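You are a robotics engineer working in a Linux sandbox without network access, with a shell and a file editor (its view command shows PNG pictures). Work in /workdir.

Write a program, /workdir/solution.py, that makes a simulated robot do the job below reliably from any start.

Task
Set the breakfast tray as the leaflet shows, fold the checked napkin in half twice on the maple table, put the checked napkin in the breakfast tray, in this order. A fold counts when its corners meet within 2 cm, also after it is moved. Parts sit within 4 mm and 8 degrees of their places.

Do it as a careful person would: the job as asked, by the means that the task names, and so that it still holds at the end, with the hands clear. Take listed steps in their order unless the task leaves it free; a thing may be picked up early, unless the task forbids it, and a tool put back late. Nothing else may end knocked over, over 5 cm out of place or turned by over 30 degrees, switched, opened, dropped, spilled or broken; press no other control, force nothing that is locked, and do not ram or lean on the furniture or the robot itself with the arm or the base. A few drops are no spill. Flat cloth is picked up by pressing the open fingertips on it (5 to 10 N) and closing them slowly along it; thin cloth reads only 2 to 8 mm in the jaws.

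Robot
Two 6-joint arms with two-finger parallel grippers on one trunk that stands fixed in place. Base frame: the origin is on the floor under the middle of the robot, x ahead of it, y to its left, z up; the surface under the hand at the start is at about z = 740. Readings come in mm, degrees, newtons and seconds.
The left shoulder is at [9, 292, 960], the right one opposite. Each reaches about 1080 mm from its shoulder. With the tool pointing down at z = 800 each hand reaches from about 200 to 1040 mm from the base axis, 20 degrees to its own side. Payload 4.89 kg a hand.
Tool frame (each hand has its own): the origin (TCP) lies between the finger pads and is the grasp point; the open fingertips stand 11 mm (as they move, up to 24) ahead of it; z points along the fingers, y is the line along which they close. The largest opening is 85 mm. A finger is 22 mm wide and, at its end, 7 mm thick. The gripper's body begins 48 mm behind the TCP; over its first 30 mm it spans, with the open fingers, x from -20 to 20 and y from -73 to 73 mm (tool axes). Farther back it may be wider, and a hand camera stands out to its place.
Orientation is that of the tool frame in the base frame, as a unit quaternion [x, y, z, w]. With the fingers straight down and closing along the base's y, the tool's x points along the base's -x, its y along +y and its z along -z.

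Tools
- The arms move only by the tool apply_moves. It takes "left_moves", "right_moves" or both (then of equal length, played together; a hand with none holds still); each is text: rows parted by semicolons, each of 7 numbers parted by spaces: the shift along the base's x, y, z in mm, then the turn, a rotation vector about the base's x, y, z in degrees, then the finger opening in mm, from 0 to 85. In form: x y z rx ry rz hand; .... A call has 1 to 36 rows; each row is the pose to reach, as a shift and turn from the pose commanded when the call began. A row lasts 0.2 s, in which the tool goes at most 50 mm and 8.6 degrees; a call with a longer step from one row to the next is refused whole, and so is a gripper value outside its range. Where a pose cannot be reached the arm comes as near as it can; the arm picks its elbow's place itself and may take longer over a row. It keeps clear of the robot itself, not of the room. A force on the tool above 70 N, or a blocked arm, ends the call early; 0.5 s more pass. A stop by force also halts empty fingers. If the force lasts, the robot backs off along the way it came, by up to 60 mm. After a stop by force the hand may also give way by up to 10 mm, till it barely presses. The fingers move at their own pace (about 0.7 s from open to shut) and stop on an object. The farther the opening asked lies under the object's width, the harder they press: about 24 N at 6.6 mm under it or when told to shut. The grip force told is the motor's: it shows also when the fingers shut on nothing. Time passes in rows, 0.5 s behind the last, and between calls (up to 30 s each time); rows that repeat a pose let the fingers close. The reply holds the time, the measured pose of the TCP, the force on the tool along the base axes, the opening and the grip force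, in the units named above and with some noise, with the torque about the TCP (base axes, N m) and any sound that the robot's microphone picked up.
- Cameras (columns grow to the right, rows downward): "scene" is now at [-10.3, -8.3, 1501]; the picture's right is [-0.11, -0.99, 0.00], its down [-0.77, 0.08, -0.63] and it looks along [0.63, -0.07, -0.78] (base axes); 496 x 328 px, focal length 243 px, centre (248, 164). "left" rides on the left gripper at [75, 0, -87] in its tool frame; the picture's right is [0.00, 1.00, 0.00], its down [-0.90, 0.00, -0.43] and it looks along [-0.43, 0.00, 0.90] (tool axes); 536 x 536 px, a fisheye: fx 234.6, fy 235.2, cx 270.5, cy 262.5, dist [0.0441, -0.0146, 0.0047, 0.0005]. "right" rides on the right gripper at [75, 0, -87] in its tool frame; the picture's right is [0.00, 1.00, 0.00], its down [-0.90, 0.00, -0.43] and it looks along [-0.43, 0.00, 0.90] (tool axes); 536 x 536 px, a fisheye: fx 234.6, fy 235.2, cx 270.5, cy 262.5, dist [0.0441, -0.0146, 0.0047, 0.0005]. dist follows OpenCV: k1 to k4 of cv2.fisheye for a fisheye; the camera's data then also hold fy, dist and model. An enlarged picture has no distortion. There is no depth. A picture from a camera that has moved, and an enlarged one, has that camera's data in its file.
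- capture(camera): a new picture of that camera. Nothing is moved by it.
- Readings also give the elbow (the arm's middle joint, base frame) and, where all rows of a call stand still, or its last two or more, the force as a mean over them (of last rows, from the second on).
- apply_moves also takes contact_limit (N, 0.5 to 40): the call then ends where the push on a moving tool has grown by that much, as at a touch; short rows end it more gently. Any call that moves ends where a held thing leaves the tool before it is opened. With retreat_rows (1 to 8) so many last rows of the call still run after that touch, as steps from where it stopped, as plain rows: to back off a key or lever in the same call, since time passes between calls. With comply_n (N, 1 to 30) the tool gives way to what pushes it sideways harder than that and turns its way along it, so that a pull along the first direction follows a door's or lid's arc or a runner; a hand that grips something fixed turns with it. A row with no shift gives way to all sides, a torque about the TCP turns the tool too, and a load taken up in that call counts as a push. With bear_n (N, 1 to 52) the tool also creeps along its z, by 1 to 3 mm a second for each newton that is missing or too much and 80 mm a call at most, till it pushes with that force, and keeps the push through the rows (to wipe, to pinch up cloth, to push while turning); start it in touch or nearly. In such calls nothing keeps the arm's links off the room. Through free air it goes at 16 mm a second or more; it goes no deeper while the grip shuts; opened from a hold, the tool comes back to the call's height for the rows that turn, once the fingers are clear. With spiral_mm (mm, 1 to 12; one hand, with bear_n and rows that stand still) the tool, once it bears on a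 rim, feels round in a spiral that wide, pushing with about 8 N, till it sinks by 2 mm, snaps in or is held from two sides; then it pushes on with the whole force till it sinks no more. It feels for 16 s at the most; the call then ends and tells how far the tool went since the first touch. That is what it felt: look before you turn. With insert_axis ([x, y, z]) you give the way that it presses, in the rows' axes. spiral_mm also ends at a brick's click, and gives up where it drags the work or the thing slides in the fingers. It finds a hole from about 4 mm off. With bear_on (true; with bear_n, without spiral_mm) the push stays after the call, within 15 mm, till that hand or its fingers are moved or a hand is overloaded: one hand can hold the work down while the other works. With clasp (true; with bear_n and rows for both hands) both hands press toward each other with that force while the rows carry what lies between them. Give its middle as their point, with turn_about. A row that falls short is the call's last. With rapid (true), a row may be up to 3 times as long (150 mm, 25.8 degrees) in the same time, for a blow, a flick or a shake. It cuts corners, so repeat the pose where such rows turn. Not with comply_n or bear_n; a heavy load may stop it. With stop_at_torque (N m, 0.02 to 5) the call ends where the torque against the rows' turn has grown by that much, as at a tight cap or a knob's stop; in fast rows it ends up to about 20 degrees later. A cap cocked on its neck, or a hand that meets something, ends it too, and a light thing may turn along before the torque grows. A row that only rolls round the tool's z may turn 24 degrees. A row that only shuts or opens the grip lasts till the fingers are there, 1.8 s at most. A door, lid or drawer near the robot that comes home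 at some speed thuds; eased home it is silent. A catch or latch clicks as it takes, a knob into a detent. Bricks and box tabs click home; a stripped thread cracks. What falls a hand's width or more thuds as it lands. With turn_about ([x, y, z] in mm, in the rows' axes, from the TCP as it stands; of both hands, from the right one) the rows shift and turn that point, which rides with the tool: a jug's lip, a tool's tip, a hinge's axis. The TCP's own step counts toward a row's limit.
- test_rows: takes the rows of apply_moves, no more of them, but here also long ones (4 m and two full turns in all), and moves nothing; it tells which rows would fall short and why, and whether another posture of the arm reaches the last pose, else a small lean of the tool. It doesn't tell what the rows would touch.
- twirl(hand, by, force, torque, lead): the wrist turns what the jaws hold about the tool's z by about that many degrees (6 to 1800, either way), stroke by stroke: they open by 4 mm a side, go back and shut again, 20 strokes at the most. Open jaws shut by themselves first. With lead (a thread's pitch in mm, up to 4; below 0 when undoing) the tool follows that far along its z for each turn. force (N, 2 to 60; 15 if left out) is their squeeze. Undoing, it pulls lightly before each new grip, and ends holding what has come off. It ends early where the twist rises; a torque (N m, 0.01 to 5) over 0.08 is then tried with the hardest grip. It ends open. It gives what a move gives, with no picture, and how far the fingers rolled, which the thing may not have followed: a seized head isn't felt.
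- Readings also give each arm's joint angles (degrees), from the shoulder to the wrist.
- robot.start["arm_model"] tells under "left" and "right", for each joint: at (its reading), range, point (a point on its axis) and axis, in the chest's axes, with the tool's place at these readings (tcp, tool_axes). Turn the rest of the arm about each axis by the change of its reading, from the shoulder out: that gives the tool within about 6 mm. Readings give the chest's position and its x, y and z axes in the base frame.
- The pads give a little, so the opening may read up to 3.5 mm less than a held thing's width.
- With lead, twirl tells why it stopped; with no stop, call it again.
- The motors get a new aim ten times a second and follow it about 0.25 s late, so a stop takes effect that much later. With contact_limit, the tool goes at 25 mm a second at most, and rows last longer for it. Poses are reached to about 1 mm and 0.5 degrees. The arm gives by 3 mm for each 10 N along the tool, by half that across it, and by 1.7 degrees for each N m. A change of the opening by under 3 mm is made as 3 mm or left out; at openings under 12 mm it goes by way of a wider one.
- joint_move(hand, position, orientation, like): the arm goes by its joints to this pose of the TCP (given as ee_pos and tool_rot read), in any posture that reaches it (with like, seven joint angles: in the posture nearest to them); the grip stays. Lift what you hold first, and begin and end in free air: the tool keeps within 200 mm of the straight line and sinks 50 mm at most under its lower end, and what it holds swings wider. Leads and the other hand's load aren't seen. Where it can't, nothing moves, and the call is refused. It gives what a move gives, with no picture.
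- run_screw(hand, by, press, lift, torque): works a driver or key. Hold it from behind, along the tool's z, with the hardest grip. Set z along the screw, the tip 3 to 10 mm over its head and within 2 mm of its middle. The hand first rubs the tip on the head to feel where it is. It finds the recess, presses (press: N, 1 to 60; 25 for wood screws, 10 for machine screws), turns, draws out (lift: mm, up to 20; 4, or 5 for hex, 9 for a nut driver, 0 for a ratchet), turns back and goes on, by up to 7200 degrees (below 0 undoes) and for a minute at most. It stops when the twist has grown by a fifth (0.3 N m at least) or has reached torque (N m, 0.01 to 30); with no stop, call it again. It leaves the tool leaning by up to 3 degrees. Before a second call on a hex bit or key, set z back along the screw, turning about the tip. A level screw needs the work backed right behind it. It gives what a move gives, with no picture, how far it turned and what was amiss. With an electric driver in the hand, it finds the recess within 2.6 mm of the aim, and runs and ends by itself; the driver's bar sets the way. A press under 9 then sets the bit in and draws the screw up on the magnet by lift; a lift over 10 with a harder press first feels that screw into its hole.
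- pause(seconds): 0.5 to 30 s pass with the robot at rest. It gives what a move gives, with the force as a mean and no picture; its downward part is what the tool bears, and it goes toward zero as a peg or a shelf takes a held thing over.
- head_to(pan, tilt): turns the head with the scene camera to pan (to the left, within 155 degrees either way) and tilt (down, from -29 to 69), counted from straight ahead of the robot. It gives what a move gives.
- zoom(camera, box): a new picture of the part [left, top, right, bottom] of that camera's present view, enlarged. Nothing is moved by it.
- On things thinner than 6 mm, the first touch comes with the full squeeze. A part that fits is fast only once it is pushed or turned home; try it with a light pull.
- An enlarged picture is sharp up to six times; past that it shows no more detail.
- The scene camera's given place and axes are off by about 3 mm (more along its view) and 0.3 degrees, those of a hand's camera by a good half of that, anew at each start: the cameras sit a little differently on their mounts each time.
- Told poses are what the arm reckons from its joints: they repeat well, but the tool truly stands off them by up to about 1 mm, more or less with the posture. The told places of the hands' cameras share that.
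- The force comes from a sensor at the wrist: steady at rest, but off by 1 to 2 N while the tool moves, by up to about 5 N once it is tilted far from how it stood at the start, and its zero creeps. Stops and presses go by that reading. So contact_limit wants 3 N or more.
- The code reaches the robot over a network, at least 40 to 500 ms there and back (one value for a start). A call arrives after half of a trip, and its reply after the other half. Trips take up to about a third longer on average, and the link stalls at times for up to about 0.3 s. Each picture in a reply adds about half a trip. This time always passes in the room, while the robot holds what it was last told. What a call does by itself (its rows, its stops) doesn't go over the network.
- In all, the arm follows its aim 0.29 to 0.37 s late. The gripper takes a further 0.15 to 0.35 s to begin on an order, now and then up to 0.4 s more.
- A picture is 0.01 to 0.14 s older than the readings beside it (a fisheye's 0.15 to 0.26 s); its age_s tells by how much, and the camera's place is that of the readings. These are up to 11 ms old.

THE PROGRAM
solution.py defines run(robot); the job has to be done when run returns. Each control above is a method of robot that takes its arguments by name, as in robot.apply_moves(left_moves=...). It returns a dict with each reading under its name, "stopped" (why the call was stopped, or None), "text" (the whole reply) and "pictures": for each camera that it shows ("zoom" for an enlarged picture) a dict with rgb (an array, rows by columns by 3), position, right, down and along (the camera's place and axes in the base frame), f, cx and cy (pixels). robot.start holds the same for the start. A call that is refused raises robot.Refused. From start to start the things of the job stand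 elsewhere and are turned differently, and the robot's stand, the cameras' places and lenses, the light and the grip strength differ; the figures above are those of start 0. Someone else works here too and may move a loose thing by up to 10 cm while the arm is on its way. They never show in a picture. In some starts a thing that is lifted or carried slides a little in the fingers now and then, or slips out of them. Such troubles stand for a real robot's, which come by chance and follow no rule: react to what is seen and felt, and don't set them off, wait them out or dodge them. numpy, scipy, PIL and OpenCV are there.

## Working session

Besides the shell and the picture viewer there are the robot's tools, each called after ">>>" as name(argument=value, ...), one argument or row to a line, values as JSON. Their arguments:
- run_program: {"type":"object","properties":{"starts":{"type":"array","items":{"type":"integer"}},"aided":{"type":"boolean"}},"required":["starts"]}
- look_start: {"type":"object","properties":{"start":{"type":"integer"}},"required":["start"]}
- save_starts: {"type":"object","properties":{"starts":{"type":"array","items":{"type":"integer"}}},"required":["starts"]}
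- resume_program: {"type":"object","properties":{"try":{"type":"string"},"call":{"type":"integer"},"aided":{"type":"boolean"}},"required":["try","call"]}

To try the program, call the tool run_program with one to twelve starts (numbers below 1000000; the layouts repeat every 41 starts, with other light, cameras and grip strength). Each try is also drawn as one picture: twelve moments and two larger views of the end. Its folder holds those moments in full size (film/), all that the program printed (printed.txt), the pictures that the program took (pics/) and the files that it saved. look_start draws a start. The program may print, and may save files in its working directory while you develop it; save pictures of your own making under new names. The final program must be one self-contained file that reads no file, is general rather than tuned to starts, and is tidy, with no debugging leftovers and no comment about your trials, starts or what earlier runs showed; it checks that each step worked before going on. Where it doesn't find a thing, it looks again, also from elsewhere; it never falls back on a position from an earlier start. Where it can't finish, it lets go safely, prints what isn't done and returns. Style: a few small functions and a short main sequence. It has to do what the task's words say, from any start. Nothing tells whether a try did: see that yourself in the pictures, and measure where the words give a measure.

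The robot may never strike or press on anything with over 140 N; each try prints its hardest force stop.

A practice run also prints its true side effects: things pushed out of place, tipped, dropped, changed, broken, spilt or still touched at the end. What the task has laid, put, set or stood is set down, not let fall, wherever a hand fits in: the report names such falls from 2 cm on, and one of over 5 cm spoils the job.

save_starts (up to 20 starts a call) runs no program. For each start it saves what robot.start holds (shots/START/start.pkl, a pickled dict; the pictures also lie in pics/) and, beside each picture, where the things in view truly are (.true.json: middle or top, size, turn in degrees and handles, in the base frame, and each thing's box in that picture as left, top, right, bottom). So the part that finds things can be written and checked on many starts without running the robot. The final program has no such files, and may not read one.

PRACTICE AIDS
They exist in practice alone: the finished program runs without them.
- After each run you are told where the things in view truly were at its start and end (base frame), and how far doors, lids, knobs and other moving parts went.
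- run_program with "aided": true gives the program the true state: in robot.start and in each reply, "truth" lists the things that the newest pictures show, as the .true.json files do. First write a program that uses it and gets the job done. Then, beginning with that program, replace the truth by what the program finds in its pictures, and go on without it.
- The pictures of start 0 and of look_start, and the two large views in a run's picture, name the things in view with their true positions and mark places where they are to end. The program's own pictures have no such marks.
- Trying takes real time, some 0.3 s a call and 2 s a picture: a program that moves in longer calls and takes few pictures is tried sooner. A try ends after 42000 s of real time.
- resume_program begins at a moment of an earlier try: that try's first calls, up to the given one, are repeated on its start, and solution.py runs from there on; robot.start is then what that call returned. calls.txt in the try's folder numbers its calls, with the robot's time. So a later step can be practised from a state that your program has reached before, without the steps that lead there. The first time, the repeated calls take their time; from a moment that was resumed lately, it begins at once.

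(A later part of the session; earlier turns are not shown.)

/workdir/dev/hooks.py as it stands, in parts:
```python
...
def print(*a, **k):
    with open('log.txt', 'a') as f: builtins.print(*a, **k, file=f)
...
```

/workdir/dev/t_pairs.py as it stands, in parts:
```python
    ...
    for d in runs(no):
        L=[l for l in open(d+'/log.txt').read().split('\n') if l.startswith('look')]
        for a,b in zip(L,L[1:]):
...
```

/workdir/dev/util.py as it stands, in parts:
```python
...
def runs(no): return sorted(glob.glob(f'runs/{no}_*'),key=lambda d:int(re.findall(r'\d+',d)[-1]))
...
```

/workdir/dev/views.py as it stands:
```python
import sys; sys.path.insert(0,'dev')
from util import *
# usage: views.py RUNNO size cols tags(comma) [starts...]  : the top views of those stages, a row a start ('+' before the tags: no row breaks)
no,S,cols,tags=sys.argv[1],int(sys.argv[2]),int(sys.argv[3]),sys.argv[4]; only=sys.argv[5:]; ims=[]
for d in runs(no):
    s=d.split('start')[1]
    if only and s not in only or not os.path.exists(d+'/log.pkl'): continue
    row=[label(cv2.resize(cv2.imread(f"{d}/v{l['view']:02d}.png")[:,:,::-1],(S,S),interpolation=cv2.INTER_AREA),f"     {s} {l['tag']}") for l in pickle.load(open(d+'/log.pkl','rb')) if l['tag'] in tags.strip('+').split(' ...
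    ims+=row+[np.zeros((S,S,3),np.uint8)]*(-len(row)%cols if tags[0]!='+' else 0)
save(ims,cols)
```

```bash
cd /workdir; cat > dev/brief.py <<'E'
import sys,re; sys.path.insert(0,'dev'); from util import *
# usage: brief.py RUN [starts] : the logs, shortened
for d in runs(sys.argv[1]):
    s=d.split('start')[1]
    if sys.argv[2:] and s not in sys.argv[2:]: continue
    t=open(d+'/log.txt').read(); t=re.sub(r' call \d+| real \d+| open [\d.]+ top \d+| box \[.*?\] stray \d+| at \[.*?\]| from \[.*?\]','',t); t=t.replace(', ',',').replace('None','-').replace('.0,',',').replace('.0]',']')
    t=re.sub(r'(look v\d+ t \d+) \[[\d,]+\]( a [\d.]+ (pinch|\[short))',r'\1\2',t); t=re.sub(r' \[short:.*?\]',' SHORT',t)
    print('=====',s,t)
E
python dev/brief.py 025 0 6 7 13 16 17
```

```text
===== 0 
check v1 t 9 [113,19,142,134,118,123] a 0.21 pinch [6.4] pinch [8.4] un [4] trail right
look v2 t 47 [164,252,181,145,202,295] a 0.43
look v3 t 49 [164,252,181,145,202,295] a 0.43
look v4 t 51 [164,252,181,145,202,295] a 0.43
look v5 t 53 a 0.43 pinch [0.4,4.4] un [0.4] pinch [0] un [0] pinch [3.2] [STOP: stopped in row 3 (left hand): the held thing left the tool; the comman]
look v6 t 94 [172,202,216,142,203,294] a 0.41
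look v7 t 96 a 0.41 pinch [2,2] un [2,2] hold 140 p175 flaws [-,2] turn -68/-68 LAY
look v8 t 124 [212,273,201,177,233,356] a 0.54
look v9 t 126 [212,273,201,177,233,356] a 0.65 [[82,-51,1],[-90,-174,2],[-96,99,1],[104,125,7]] pinch [5.6,2] [STOP: stopped in row 4 (left hand): the held thing left the tool; the comman]
look v10 t 145 [203,236,241,186,245,352] a 0.56
look v11 t 147 a 0.66 pinch [2.8,2] un [2.8,2] hold 124 p25 flaws [20,-] turn 15/15 LAY
look v12 t 176 a 0.75 pinch [2,2] hold 242 p386 flaws [2,5] turn 0/0 >263 w [2,2]
half v14 t 198 [290,188,291,195,347,348] w [2,2] seen [[35,142],[33,-145]] true [[30,141,1],[39,-149,1],[202,-146,94],[203,145,91]]
 held-l t 201 w [2,2] [291,12,291,20,289,294] [[-11,144,1],[-5,-147,1],[6,-144,5],[9,147,1]] un [2,2]
 pre-l t 212 w [0,0] [291,10,289,3,287,293] [[-1,144,1],[1,-147,1],[-1,-143,10],[0,146,3]]
 post-l t 217 w [56.8,56.4] [296,8,296,4,292,300] [[-4,146,1],[4,-150,1],[0,-146,6],[-2,150,1]]
look v15 t 220 [296,8,296,4,292,300] a 0.51 [[-4,146,1],[4,-150,1],[0,-146,6],[-2,150,1]]
check v16 t 234 [296,8,296,4,292,300] a 0.51 [[-3,146,1],[4,-150,1],[0,-146,6],[-1,150,1]]
check v17 t 245 [290,19,291,4,288,293] a 0.51 [[27,141,1],[-22,-144,-16],[-34,-140,-2],[30,144,1]] tip [298. 116.] edge -0 [[61,283,1],[12,-2,-16],[0,2,-2],[64,286,1]] SHORT
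 scooped t 256 w [2,85.2] [283,8,282,4,280,286] [[27,137,1],[-26,-141,17],[-32,-136,18],[30,139,1]] pinch [7.6]
half v19 t 277 [234,6,233,4,232,235] w [2,2.4] seen [[49,56],[56,-90]] true [[46,56,2],[231,69,144],[231,74,140],[45,52,1]]
 held-l t 280 w [2,2.4] [46,6,49,6,44,51] [[-16,0,6],[17,-2,38],[18,4,34],[-18,-2,1]] un [2.4]
 pre-l t 297 w [0,41.6] [12,16,13,3,10,11] [[2,-2,3],[-8,4,1],[4,4,11],[0,-4,1]]
 post-l t 302 w [56,41.6] [12,14,17,3,14,12] [[4,-3,3],[-6,3,1],[0,6,13],[3,-5,1]]
check v20 t 305 [12,14,17,3,14,12] a 0.27 [[4,-3,3],[-6,3,1],[0,6,13],[3,-5,1]]
check v21 t 320 [12,15,16,3,14,12] a 0.26 [[4,-3,-6],[-3,2,-14],[-3,7,0],[3,-6,-7]] tip [ 295. -118.] edge 0 [[9,-11,-6],[2,-6,-14],[2,-1,0],[8,-14,-7]] SHORT
 scooped t 330 w [85.2,3.2] [7,21,19,5,14,2] [[0,0,8],[2,-5,3],[-2,10,17],[1,-4,5]]
check v22 t 347 [8,23,26,8,18,8] a 0.29 [[-1,2,10],[-4,2,17],[13,-8,6],[-9,4,11]]
 pre-r t 353 w [85.2,0] [7,21,26,8,18,8] [[-1,2,9],[-3,1,16],[13,-9,6],[-8,5,11]]
 post-r t 358 w [85.2,56] [12,18,25,9,16,17] [[-2,3,10],[0,-4,20],[11,-6,6],[-10,6,11]]
check v23 t 359 [12,18,25,9,16,17] a 0.29 [[-2,3,10],[0,-4,20],[11,-6,6],[-10,6,11]] pinch [3.2] pinch [4.4] pinch [4.4] un [4] trail right
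look v24 t 407 [39,35,29,5,28,42] a 0.28 [[14,2,1],[-17,-20,11],[-12,13,1],[16,5,4]]
END le "solution.py",line 1718,in run
    fold_and_stow(rig,bench,spreader); park(rig); print('\nDONE',end='')
    ~~~~~~~~~~~~~^^^^^^^^^^^^^^^^^^^^^^
  File "solution.py",line 1678,in g
    r = f(*a,**k); after(r,*a,**k); return r
  File "solution.py",line 1581,in fold_and_stow
    folds,view = int(spreader.step(cloth)),(bench.lane + (130,0),250)
                      ~~~~~~~~~~~~~^^^^^^^
  File "solution.py",line 1468,in step
    rig,lane,choice = self.rig,self.bench.lane,self.choose(cloth)
                                                   ~~~~~~~~~~~^^^^^^^
  File "solution.py",line 1456,in choose
    options += corner_holds(cloth) * (cloth.openness > 0.28 and not self.lately('lay','lay','lay'))
               ~~~~~~~~~~~~~~~~~~~~^~~~~~~~~~~~~~~~~~~~~~~~~~~~~~~~~~~~~~~~~~~~~~~~~~~~~~~~~~~~~~~~~~
TypeError: can't multiply sequence by non-int of type 'numpy.bool'

 t 410.7

===== 6 
check v1 t 10 [122,28,187,150,138,173] a 0.24 pinch [3] pinch [0] pinch [3.3] un [3.3] trail right
look v2 t 63 [178,163,135,157,287,65] a 0.38
look v3 t 66 a 0.38 pinch [3.3,4.1] un [3.3,3.7] hold 149 p119 flaws [-,8] turn -161/19 LAY
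look v4 t 98 a 0.49 pinch [1.9,1.9] un [1.5,1.5] hold 133 p168 flaws [-,2] turn 88/88 LAY
look v5 t 133 a 0.66 pinch [1.9,2.2] un [1.9,2.2] hold 142 p130 flaws [-,18] turn 3/3 LAY
look v6 t 166 [253,136,275,254,310,335] a 0.74
 pre-l t 172 w [0,85.1] [253,136,275,254,310,335] [[-107,-133,11],[-87,119,9],[48,135,1],[147,-121,13]]
 post-l t 178 w [55.9,85.1] [271,149,276,265,310,364] [[-109,-136,11],[-98,134,9],[51,128,2],[156,-126,15]]
look v7 t 180 a 0.81 pinch [1.9,3] hold 256 p384 flaws [12,4] turn 0/0 >258 w [1.9,3] un [1.9,3]
look v8 t 211 [276,104,290,77,295,299] a 0.60 [[40,-136,12],[50,140,2],[-54,143,4],[-36,-146,1]] pinch [2.2,1.9] hold 257 p387 flaws [2,6] turn 3/3 >263 w [2.2,1.9]
half v9 t 232 [280,189,291,191,353,333] w [2.2,1.9] seen - true [[40,-152,1],[36,128,8],[206,146,89],[208,-145,90]] un [2.2,1.9]
look v10 t 242 [280,128,290,130,322,303] a 0.66 [[-63,-146,1],[-65,134,8],[62,151,2],[67,-139,2]]
 pre-l t 249 w [0,85.1] [280,128,290,130,322,303] [[-63,-146,1],[-65,134,8],[62,151,2],[67,-139,2]]
 post-l t 255 w [55.9,85.1] [284,127,291,130,322,307] [[-56,-150,1],[-72,133,8],[54,153,2],[74,-137,2]]
look v11 t 257 [284,127,291,130,322,307] a 0.66 [[-56,-150,1],[-72,133,8],[54,153,2],[74,-137,2]] pinch [1.9,2.2] hold 259 p382 flaws [10,6] turn 5/5 >258 w [1.9,1.9] un [1.9,1.9]
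look v12 t 288 [281,121,291,114,315,303] a 0.66 [[56,-144,3],[60,137,12],[-60,149,1],[-58,-142,1]] pinch [2.2,1.9] hold 262 p388 flaws [3,5] turn 0/0 >263 w [2.2,1.9]
half v13 t 310 [279,189,294,196,354,335] w [2.2,1.9] seen - true [[34,-150,1],[38,129,6],[206,146,91],[208,-148,91]] un [2.2,1.9]
look v14 t 320 [279,126,296,123,324,302] a 0.65 [[-64,-144,1],[-60,135,6],[66,153,1],[58,-143,2]]
 pre-l t 327 w [0,85.1] [278,126,296,123,324,301] [[-65,-144,1],[-59,134,6],[65,153,1],[58,-143,2]]
 post-l t 332 w [56.2,85.1] [284,125,295,123,324,306] [[-58,-149,1],[-66,135,6],[58,154,2],[66,-141,2]]
look v15 t 334 [284,125,295,123,324,306] a 0.65 [[-58,-149,1],[-66,135,6],[58,154,2],[66,-141,2]] pinch [2.2,2.2] hold 260 p383 flaws [12,5] turn 4/4 >258 w [2.2,1.9] un [2.2,1.9]
look v16 t 365 [281,111,296,108,314,304] a 0.66 [[60,-141,3],[48,140,10],[-62,148,1],[-48,-148,1]] pinch [1.9,1.9] hold 265 p389 flaws [3,4] turn 3/3 >263 w [1.9,1.9]
half v17 t 386 [282,186,296,197,354,340] w [1.9,1.9] seen - true [[32,-148,1],[38,134,9],[206,147,91],[208,-149,90]] un [1.9,1.9]
look v18 t 396 [284,114,295,135,318,312] a 0.66 [[-65,-145,1],[-59,139,9],[54,150,4],[70,-145,2]]
 pre-l t 403 w [0,84.7] [284,114,295,135,318,312] [[-65,-145,1],[-59,139,9],[54,150,4],[70,-145,2]]
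 post-l t 408 w [55.9,84.7] [287,114,295,130,319,313] [[-55,-149,1],[-66,138,9],[47,153,4],[75,-141,2]]
look v19 t 411 [287,114,295,130,319,313] a 0.66 [[-55,-149,1],[-66,138,9],[47,153,4],[75,-141,2]] pinch [1.9,1.9] hold 262 p386 flaws [10,4] turn 4/4 >260 w [1.9,1.5]
half v21 t 433 [282,205,295,200,358,347] w [1.9,1.5] seen [[31,145],[34,-144]] true [[212,-147,95],[208,135,104],[30,147,2],[34,-148,1]]
 held-l t 437 w [1.9,1.5] [280,29,295,25,294,284] [[15,-142,1],[10,138,10],[-15,150,2],[-10,-145,1]] un [1.9,1.5]
 pre-l t 449 w [0,0] [278,18,296,10,291,284] [[7,-140,7],[2,138,7],[-10,150,2],[1,-146,1]]
 post-l t 455 w [56.2,55.5] [286,15,298,6,295,289] [[2,-144,1],[1,142,7],[-10,150,1],[7,-148,1]]
look v22 t 458 [286,15,298,6,295,289] a 0.51 [[2,-144,1],[1,142,7],[-10,150,1],[7,-148,1]]
END Enough()
 t 462.2

===== 7 
check v1 t 9 [105,21,191,193,121,175] a 0.26 pinch [2.1] un [2.1] trail right
look v2 t 34 [90,227,233,272,141,309] a 0.42
look v3 t 37 [90,227,233,272,141,309] a 0.41
look v4 t 39 [90,227,233,272,141,309] a 0.42
look v5 t 42 a 0.42 pinch [2.1,2.1] un [2.1,1.6] hold 138 p176 flaws [-,1] turn -14/-14 LAY
look v6 t 71 [144,254,202,192,316,239] a 0.42
look v7 t 74 [144,254,202,192,316,239] a 0.59
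 pre-l t 79 w [0,85.3] [144,258,204,192,320,239] [[74,-119,1],[-69,-105,3],[-96,152,8],[92,72,0]]
 post-l t 84 w [56.4,85.3] [146,295,221,197,354,244] [[86,-123,1],[-60,-121,3],[-114,169,1],[86,74,0]]
look v8 t 86 [146,295,221,197,354,244] a 0.43
look v9 t 89 a 0.65 pinch [2.1,2.1] hold 262 p392 flaws [2,2] turn 11/11 >263 w [2.1,2.1]
half v10 t 108 [182,297,168,286,342,337] w [2.1,2.1] seen - true [[45,-137,1],[202,-147,93],[207,150,94],[67,148,1]] un [2.1,2.1]
look v11 t 118 [93,291,107,289,313,299] a 0.63 [[-66,-140,1],[28,-146,2],[72,140,4],[-34,146,1]] pinch [2.1,2.1] hold 262 p388 flaws [7,2] turn -6/-6 >262 w [2.1,2.1]
half v13 t 137 [195,289,193,294,354,346] w [2.1,2.1] seen [[37,145],[32,-137]] true [[201,-148,95],[30,-139,1],[34,150,1],[205,146,90]]
 held-l t 141 w [2.1,2.1] [17,289,16,292,293,289] [[6,-147,1],[-10,-143,2],[-6,146,1],[10,145,2]] un [2.1,2.1]
 pre-l t 152 w [0,0] [4,289,2,292,292,289] [[-4,-147,1],[0,-144,1],[2,145,1],[2,145,3]]
 post-l t 157 w [55.6,55.9] [12,292,9,296,302,286] [[7,-152,1],[0,-142,1],[0,150,1],[-6,144,2]]
look v14 t 159 [12,292,9,296,302,286] a 0.50 [[7,-152,1],[0,-142,1],[0,150,1],[-6,144,2]]
check v15 t 174 [10,294,9,297,303,288] a 0.51 [[4,-152,1],[-1,-143,1],[1,151,1],[-5,145,2]]
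check v16 t 185 [9,290,8,293,298,284] a 0.51 [[-32,-146,-5],[-34,-137,-5],[37,144,1],[30,140,2]]
check v17 t 195 [8,291,9,292,299,285] a 0.51 [[-35,-145,-9],[-37,-137,-8],[40,144,1],[33,139,2]] tip [352. 117.] edge 2 [[0,1,-9],[-2,9,-8],[75,290,1],[68,285,2]]
 scooped t 209 w [1.6,85.3] [11,287,10,288,296,279] [[-38,-143,14],[-38,-134,8],[42,142,1],[34,136,2]] pinch [1.6]
half v19 t 230 [9,238,13,235,243,230] w [1.6,1.6] seen - true [[230,78,143],[230,81,134],[32,63,3],[43,69,1]] un [1.6,1.6]
check v20 t 240 [7,116,13,112,123,105] a 0.35 [[60,8,3],[53,7,2],[-62,-11,3],[-51,-5,2]]
look v21 t 242 [7,116,13,112,123,105] a 0.35 [[60,8,3],[53,7,2],[-62,-11,3],[-51,-5,2]] pinch [2.1,2.1] un [2.1,2.1] hold 111 p178 flaws [-,3] turn 5/5 LAY
look v22 t 273 [184,279,245,170,364,237] a 0.50
look v23 t 275 a 0.59 pinch [6,2.1] [STOP: stopped in row 4 (left hand): the held thing left the tool; the comman]
look v24 t 297 [172,211,251,182,337,224] a 0.47
look v25 t 299 a 0.52 pinch [2.1,4.7] [STOP: stopped in row 4 (right hand): the held thing left the tool; the comma]
look v26 t 318 [230,176,245,196,343,253] a 0.53
look v27 t 320 a 0.57 pinch [1.6] un [1.6] trail right
look v28 t 347 a 0.39 pinch [2.1] un [2.1] trail right
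look v29 t 372 a 0.36 pinch [2.3,8.3] [STOP: stopped in row 4 (right hand): the held thing left the tool; the comma]
look v30 t 391 [152,136,145,130,272,33] a 0.26
END le "solution.py",line 1718,in run
    fold_and_stow(rig,bench,spreader); park(rig); print('\nDONE',end='')
    ~~~~~~~~~~~~~^^^^^^^^^^^^^^^^^^^^^^
  File "solution.py",line 1678,in g
    r = f(*a,**k); after(r,*a,**k); return r
  File "solution.py",line 1581,in fold_and_stow
    folds,view = int(spreader.step(cloth)),(bench.lane + (130,0),250)
                      ~~~~~~~~~~~~~^^^^^^^
  File "solution.py",line 1468,in step
    rig,lane,choice = self.rig,self.bench.lane,self.choose(cloth)
                                                   ~~~~~~~~~~~^^^^^^^
  File "solution.py",line 1456,in choose
    options += corner_holds(cloth) * (cloth.openness > 0.28 and not self.lately('lay','lay','lay'))
               ~~~~~~~~~~~~~~~~~~~~^~~~~~~~~~~~~~~~~~~~~~~~~~~~~~~~~~~~~~~~~~~~~~~~~~~~~~~~~~~~~~~~~~
TypeError: can't multiply sequence by non-int of type 'numpy.bool'

 t 394.7

===== 13 
check v1 t 13 [105,22,149,142,119,128] a 0.23 pinch [0] pinch [2.2] un [2.2] trail right
look v2 t 56 [83,34,208,115,116,182] a 0.38 [[28,26,1],[15,-56,1],[1,-87,4],[-44,116,1]]
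look v3 t 60 [83,34,208,115,116,182] a 0.38 [[28,26,1],[15,-56,1],[1,-87,4],[-44,116,1]] pinch [3,1.9] un [3,1.9] hold 138 p129 flaws [-,10] turn -18/-18 LAY
look v4 t 94 [167,127,179,139,223,213] a 0.35
look v5 t 98 a 0.55 pinch [1.9,7.8] un [1.9,3.3] hold 141 p154 flaws [3,-] turn 102/102 LAY
look v6 t 133 a 0.67 pinch [1.9,1.9] un [1.9,1.5] hold 148 p188 flaws [1,-] turn -8/-8 LAY
look v7 t 168 a 0.84 pinch [1.9] un [1.9] trail right
look v8 t 198 [197,203,231,162,392,65] a 0.49
look v9 t 202 a 0.49 pinch [1.9,4.1] un [1.9,1.5] hold 111 p163 flaws [3,-] turn -44/-44 LAY
look v10 t 239 a 0.49 pinch [1.9,1.9] un [1.9,1.9] hold 133 p191 flaws [2,-] turn -10/-10 LAY
look v11 t 274 a 0.67 pinch [6.7,1.9] un [1.9,1.9] hold 124 p154 flaws [8,-] turn 1/1 LAY
look v12 t 310 a 0.61 pinch [1.5] un [1.1] trail right
look v13 t 340 a 0.30 pinch [3] pinch [1.9] un [1.9] trail right
look v14 t 384 [74,231,88,71,158,144] a 0.28 [[18,34,1],[50,100,9],[-59,-104,1],[-10,-31,6]]
END le "solution.py",line 1718,in run
    fold_and_stow(rig,bench,spreader); park(rig); print('\nDONE',end='')
    ~~~~~~~~~~~~~^^^^^^^^^^^^^^^^^^^^^^
  File "solution.py",line 1678,in g
    r = f(*a,**k); after(r,*a,**k); return r
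  File "solution.py",line 1581,in fold_and_stow
    folds,view = int(spreader.step(cloth)),(bench.lane + (130,0),250)
                      ~~~~~~~~~~~~~^^^^^^^
  File "solution.py",line 1468,in step
    rig,lane,choice = self.rig,self.bench.lane,self.choose(cloth)
                                                   ~~~~~~~~~~~^^^^^^^
  File "solution.py",line 1456,in choose
    options += corner_holds(cloth) * (cloth.openness > 0.28 and not self.lately('lay','lay','lay'))
               ~~~~~~~~~~~~~~~~~~~~^~~~~~~~~~~~~~~~~~~~~~~~~~~~~~~~~~~~~~~~~~~~~~~~~~~~~~~~~~~~~~~~~~
TypeError: can't multiply sequence by non-int of type 'numpy.bool'

 t 388.9

===== 16 
check v1 t 14 [118,15,199,173,110,192] a 0.24 pinch [6.5] pinch [9.6] pinch [6.8] un [3.7] trail right
look v2 t 74 [177,140,127,158,250,29] a 0.32
look v3 t 78 a 0.32 pinch [3.7] pinch [5.6] pinch [5.9] un [1.9] trail right
look v4 t 138 a 0.41 pinch [6.8,1.9] [STOP: stopped in row 4 (left hand): the held thing left the tool; the comman]
look v5 t 163 a 0.42 pinch [5.3,3.1] [STOP: stopped in row 4 (left hand): the held thing left the tool; the comman]
look v6 t 186 a 0.36 pinch [1.9] un [1.9] trail right
look v7 t 216 a 0.62 pinch [1.9,5.9] un [1.9,1.9] hold 134 p21 flaws [20,-] turn -27/-27 LAY
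look v8 t 255 a 0.85 pinch [1.9,1.9] un [1.9,1.9] hold 135 p173 flaws [-,4] turn 85/85 LAY
look v9 t 296 [162,136,149,214,242,217] a 0.50 [[-93,101,1],[65,71,17],[85,-63,4],[-56,-109,15]]
look v10 t 300 a 0.58 pinch [1.9,11.2] un [1.9,10.8] hold 141 p132 flaws [-,14] turn 6/6 LAY
look v11 t 337 [243,220,258,176,312,323] a 0.67 [[78,123,1],[118,-116,20],[-100,-132,2],[-96,125,23]]
look v12 t 342 a 0.79 pinch [0] pinch [4.7] pinch [6.5] un [1.9] trail right
look v13 t 401 a 0.43 pinch [5.6] pinch [8.4] pinch [4] un [2.8] trail right
look v14 t 461 [227,131,188,85,129,303] a 0.64
END Enough()
 t 466.9

===== 17 
check v1 t 10 [121,19,183,149,117,170] a 0.22 pinch [2.4] un [2.4] trail right
look v2 t 36 [161,246,116,181,85,331] a 0.54
look v3 t 39 a 0.54 pinch [1.9,1.9] un [1.9,1.9] hold 134 p176 flaws [-,3] turn 51/51 LAY
look v4 t 73 [282,192,230,163,321,297] a 0.45
look v5 t 75 a 0.62 pinch [1.6,1.9] un [1.6,1.6] hold 131 p154 flaws [10,-] turn 5/5 LAY
look v6 t 106 [118,256,182,220,276,282] a 0.69 [[45,-113,1],[-73,-121,1],[-75,135,1],[103,99,1]] pinch [1.9,1.6] un [1.9,1.6] hold 129 p177 flaws [1,-] turn -6/-6 LAY
look v7 t 138 a 0.60 pinch [1.9] un [1.6] trail right
look v8 t 165 [153,247,264,145,383,126] a 0.45
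look v9 t 168 a 0.46 pinch [1.6,1.9] un [1.6,1.9] hold 137 p182 flaws [3,-] turn -39/-39 LAY
look v10 t 200 a 0.76 pinch [1.9,1.9] hold 253 p360 flaws [3,7] turn -102/-102 >261 w [1.9,1.9]
half v11 t 224 [188,290,173,279,340,333] w [1.9,1.9] seen - true [[42,-144,4],[210,-147,91],[202,143,93],[50,135,11]] un [1.9,1.9]
look v12 t 234 [126,287,91,280,301,305] a 0.64 [[-58,-141,4],[68,-142,2],[40,144,3],[-51,139,11]] pinch [1.9,4.8] hold 255 p389 flaws [7,4] turn -1/-1 >262 w [1.9,1.9]
half v14 t 255 [188,291,189,288,345,346] w [1.9,1.9] seen [[31,138],[45,-153]] true [[208,-145,97],[46,-153,1],[34,138,3],[198,143,96]]
 held-l t 259 w [1.9,1.9] [23,289,13,289,291,288] [[20,-144,4],[-2,-144,1],[-14,145,2],[-4,144,8]] un [1.9,1.9]
 pre-l t 270 w [0,0] [16,292,15,289,290,293] [[-1,-144,1],[15,-146,1],[-1,146,1],[-14,145,9]]
 post-l t 276 w [55.9,56.4] [10,295,37,271,290,277] [[14,-138,4],[23,-142,1],[-7,151,1],[-29,129,-19]]
look v15 t 279 [10,295,37,271,290,277] a 0.49 [[14,-138,4],[23,-142,1],[-7,151,1],[-29,129,-19]]
check v16 t 295 [12,296,36,275,290,282] a 0.51 [[1,-140,4],[11,-146,1],[10,150,2],[-22,134,2]]
check v17 t 307 [12,288,36,268,283,274] a 0.51 [[-30,-133,3],[-21,-140,-1],[42,141,1],[8,132,8]]
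check v18 t 318 [14,287,35,266,282,273] a 0.51 [[-34,-131,2],[-24,-139,-3],[46,139,1],[13,131,8]] tip [301. 115.] edge 2 [[1,12,2],[11,4,-3],[81,282,1],[48,274,8]] SHORT
 scooped t 332 w [1.6,85.2] [14,288,35,271,286,275] [[-36,-133,11],[-24,-139,9],[48,140,1],[14,133,8]] pinch [2.9]
half v20 t 354 [12,234,20,233,233,234] w [1.2,2.4] seen [[34,51],[53,-98]] true [[230,78,133],[230,67,137],[41,29,5],[40,49,1]]
 held-l t 358 w [1.2,2.4] [12,40,22,35,43,38] [[12,12,25],[13,1,29],[-12,-17,4],[-13,5,1]] un [2.4]
 pre-l t 377 w [0,42] [22,18,22,16,34,6] [[9,14,7],[-6,-1,1],[-1,-18,2],[-2,4,1]]
 post-l t 382 w [55.6,42] [25,17,22,18,37,7] [[10,16,7],[-6,-2,1],[-2,-18,2],[-1,4,0]]
check v21 t 385 [25,17,22,18,37,7] a 0.27 [[10,16,7],[-6,-2,1],[-2,-18,2],[-1,4,0]]
check v22 t 402 [25,18,23,23,37,12] a 0.26 [[4,17,3],[-6,-1,-11],[-3,-18,-6],[5,2,-15]]
check v23 t 414 [27,17,23,25,37,12] a 0.26 [[0,17,-1],[-4,-2,-19],[-2,-18,-14],[6,2,-20]] tip [ 296. -116.] edge 1 [[7,2,-1],[2,-17,-19],[4,-33,-14],[13,-13,-20]] SHORT
 scooped t 425 w [85.2,1.6] [37,13,22,36,47,19] [[4,22,17],[-8,-3,-8],[-8,-16,-7],[11,-4,-7]]
check v24 t 444 [162,24,129,43,171,121] a 0.28 [[13,-93,19],[-20,65,29],[-8,77,12],[15,-50,20]]
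END Enough()
 t 448.1
```

```bash
cd /workdir; python dev/views.py 025 200 10 look 0 6 7 13 16 17
```

```text
(no output)
```

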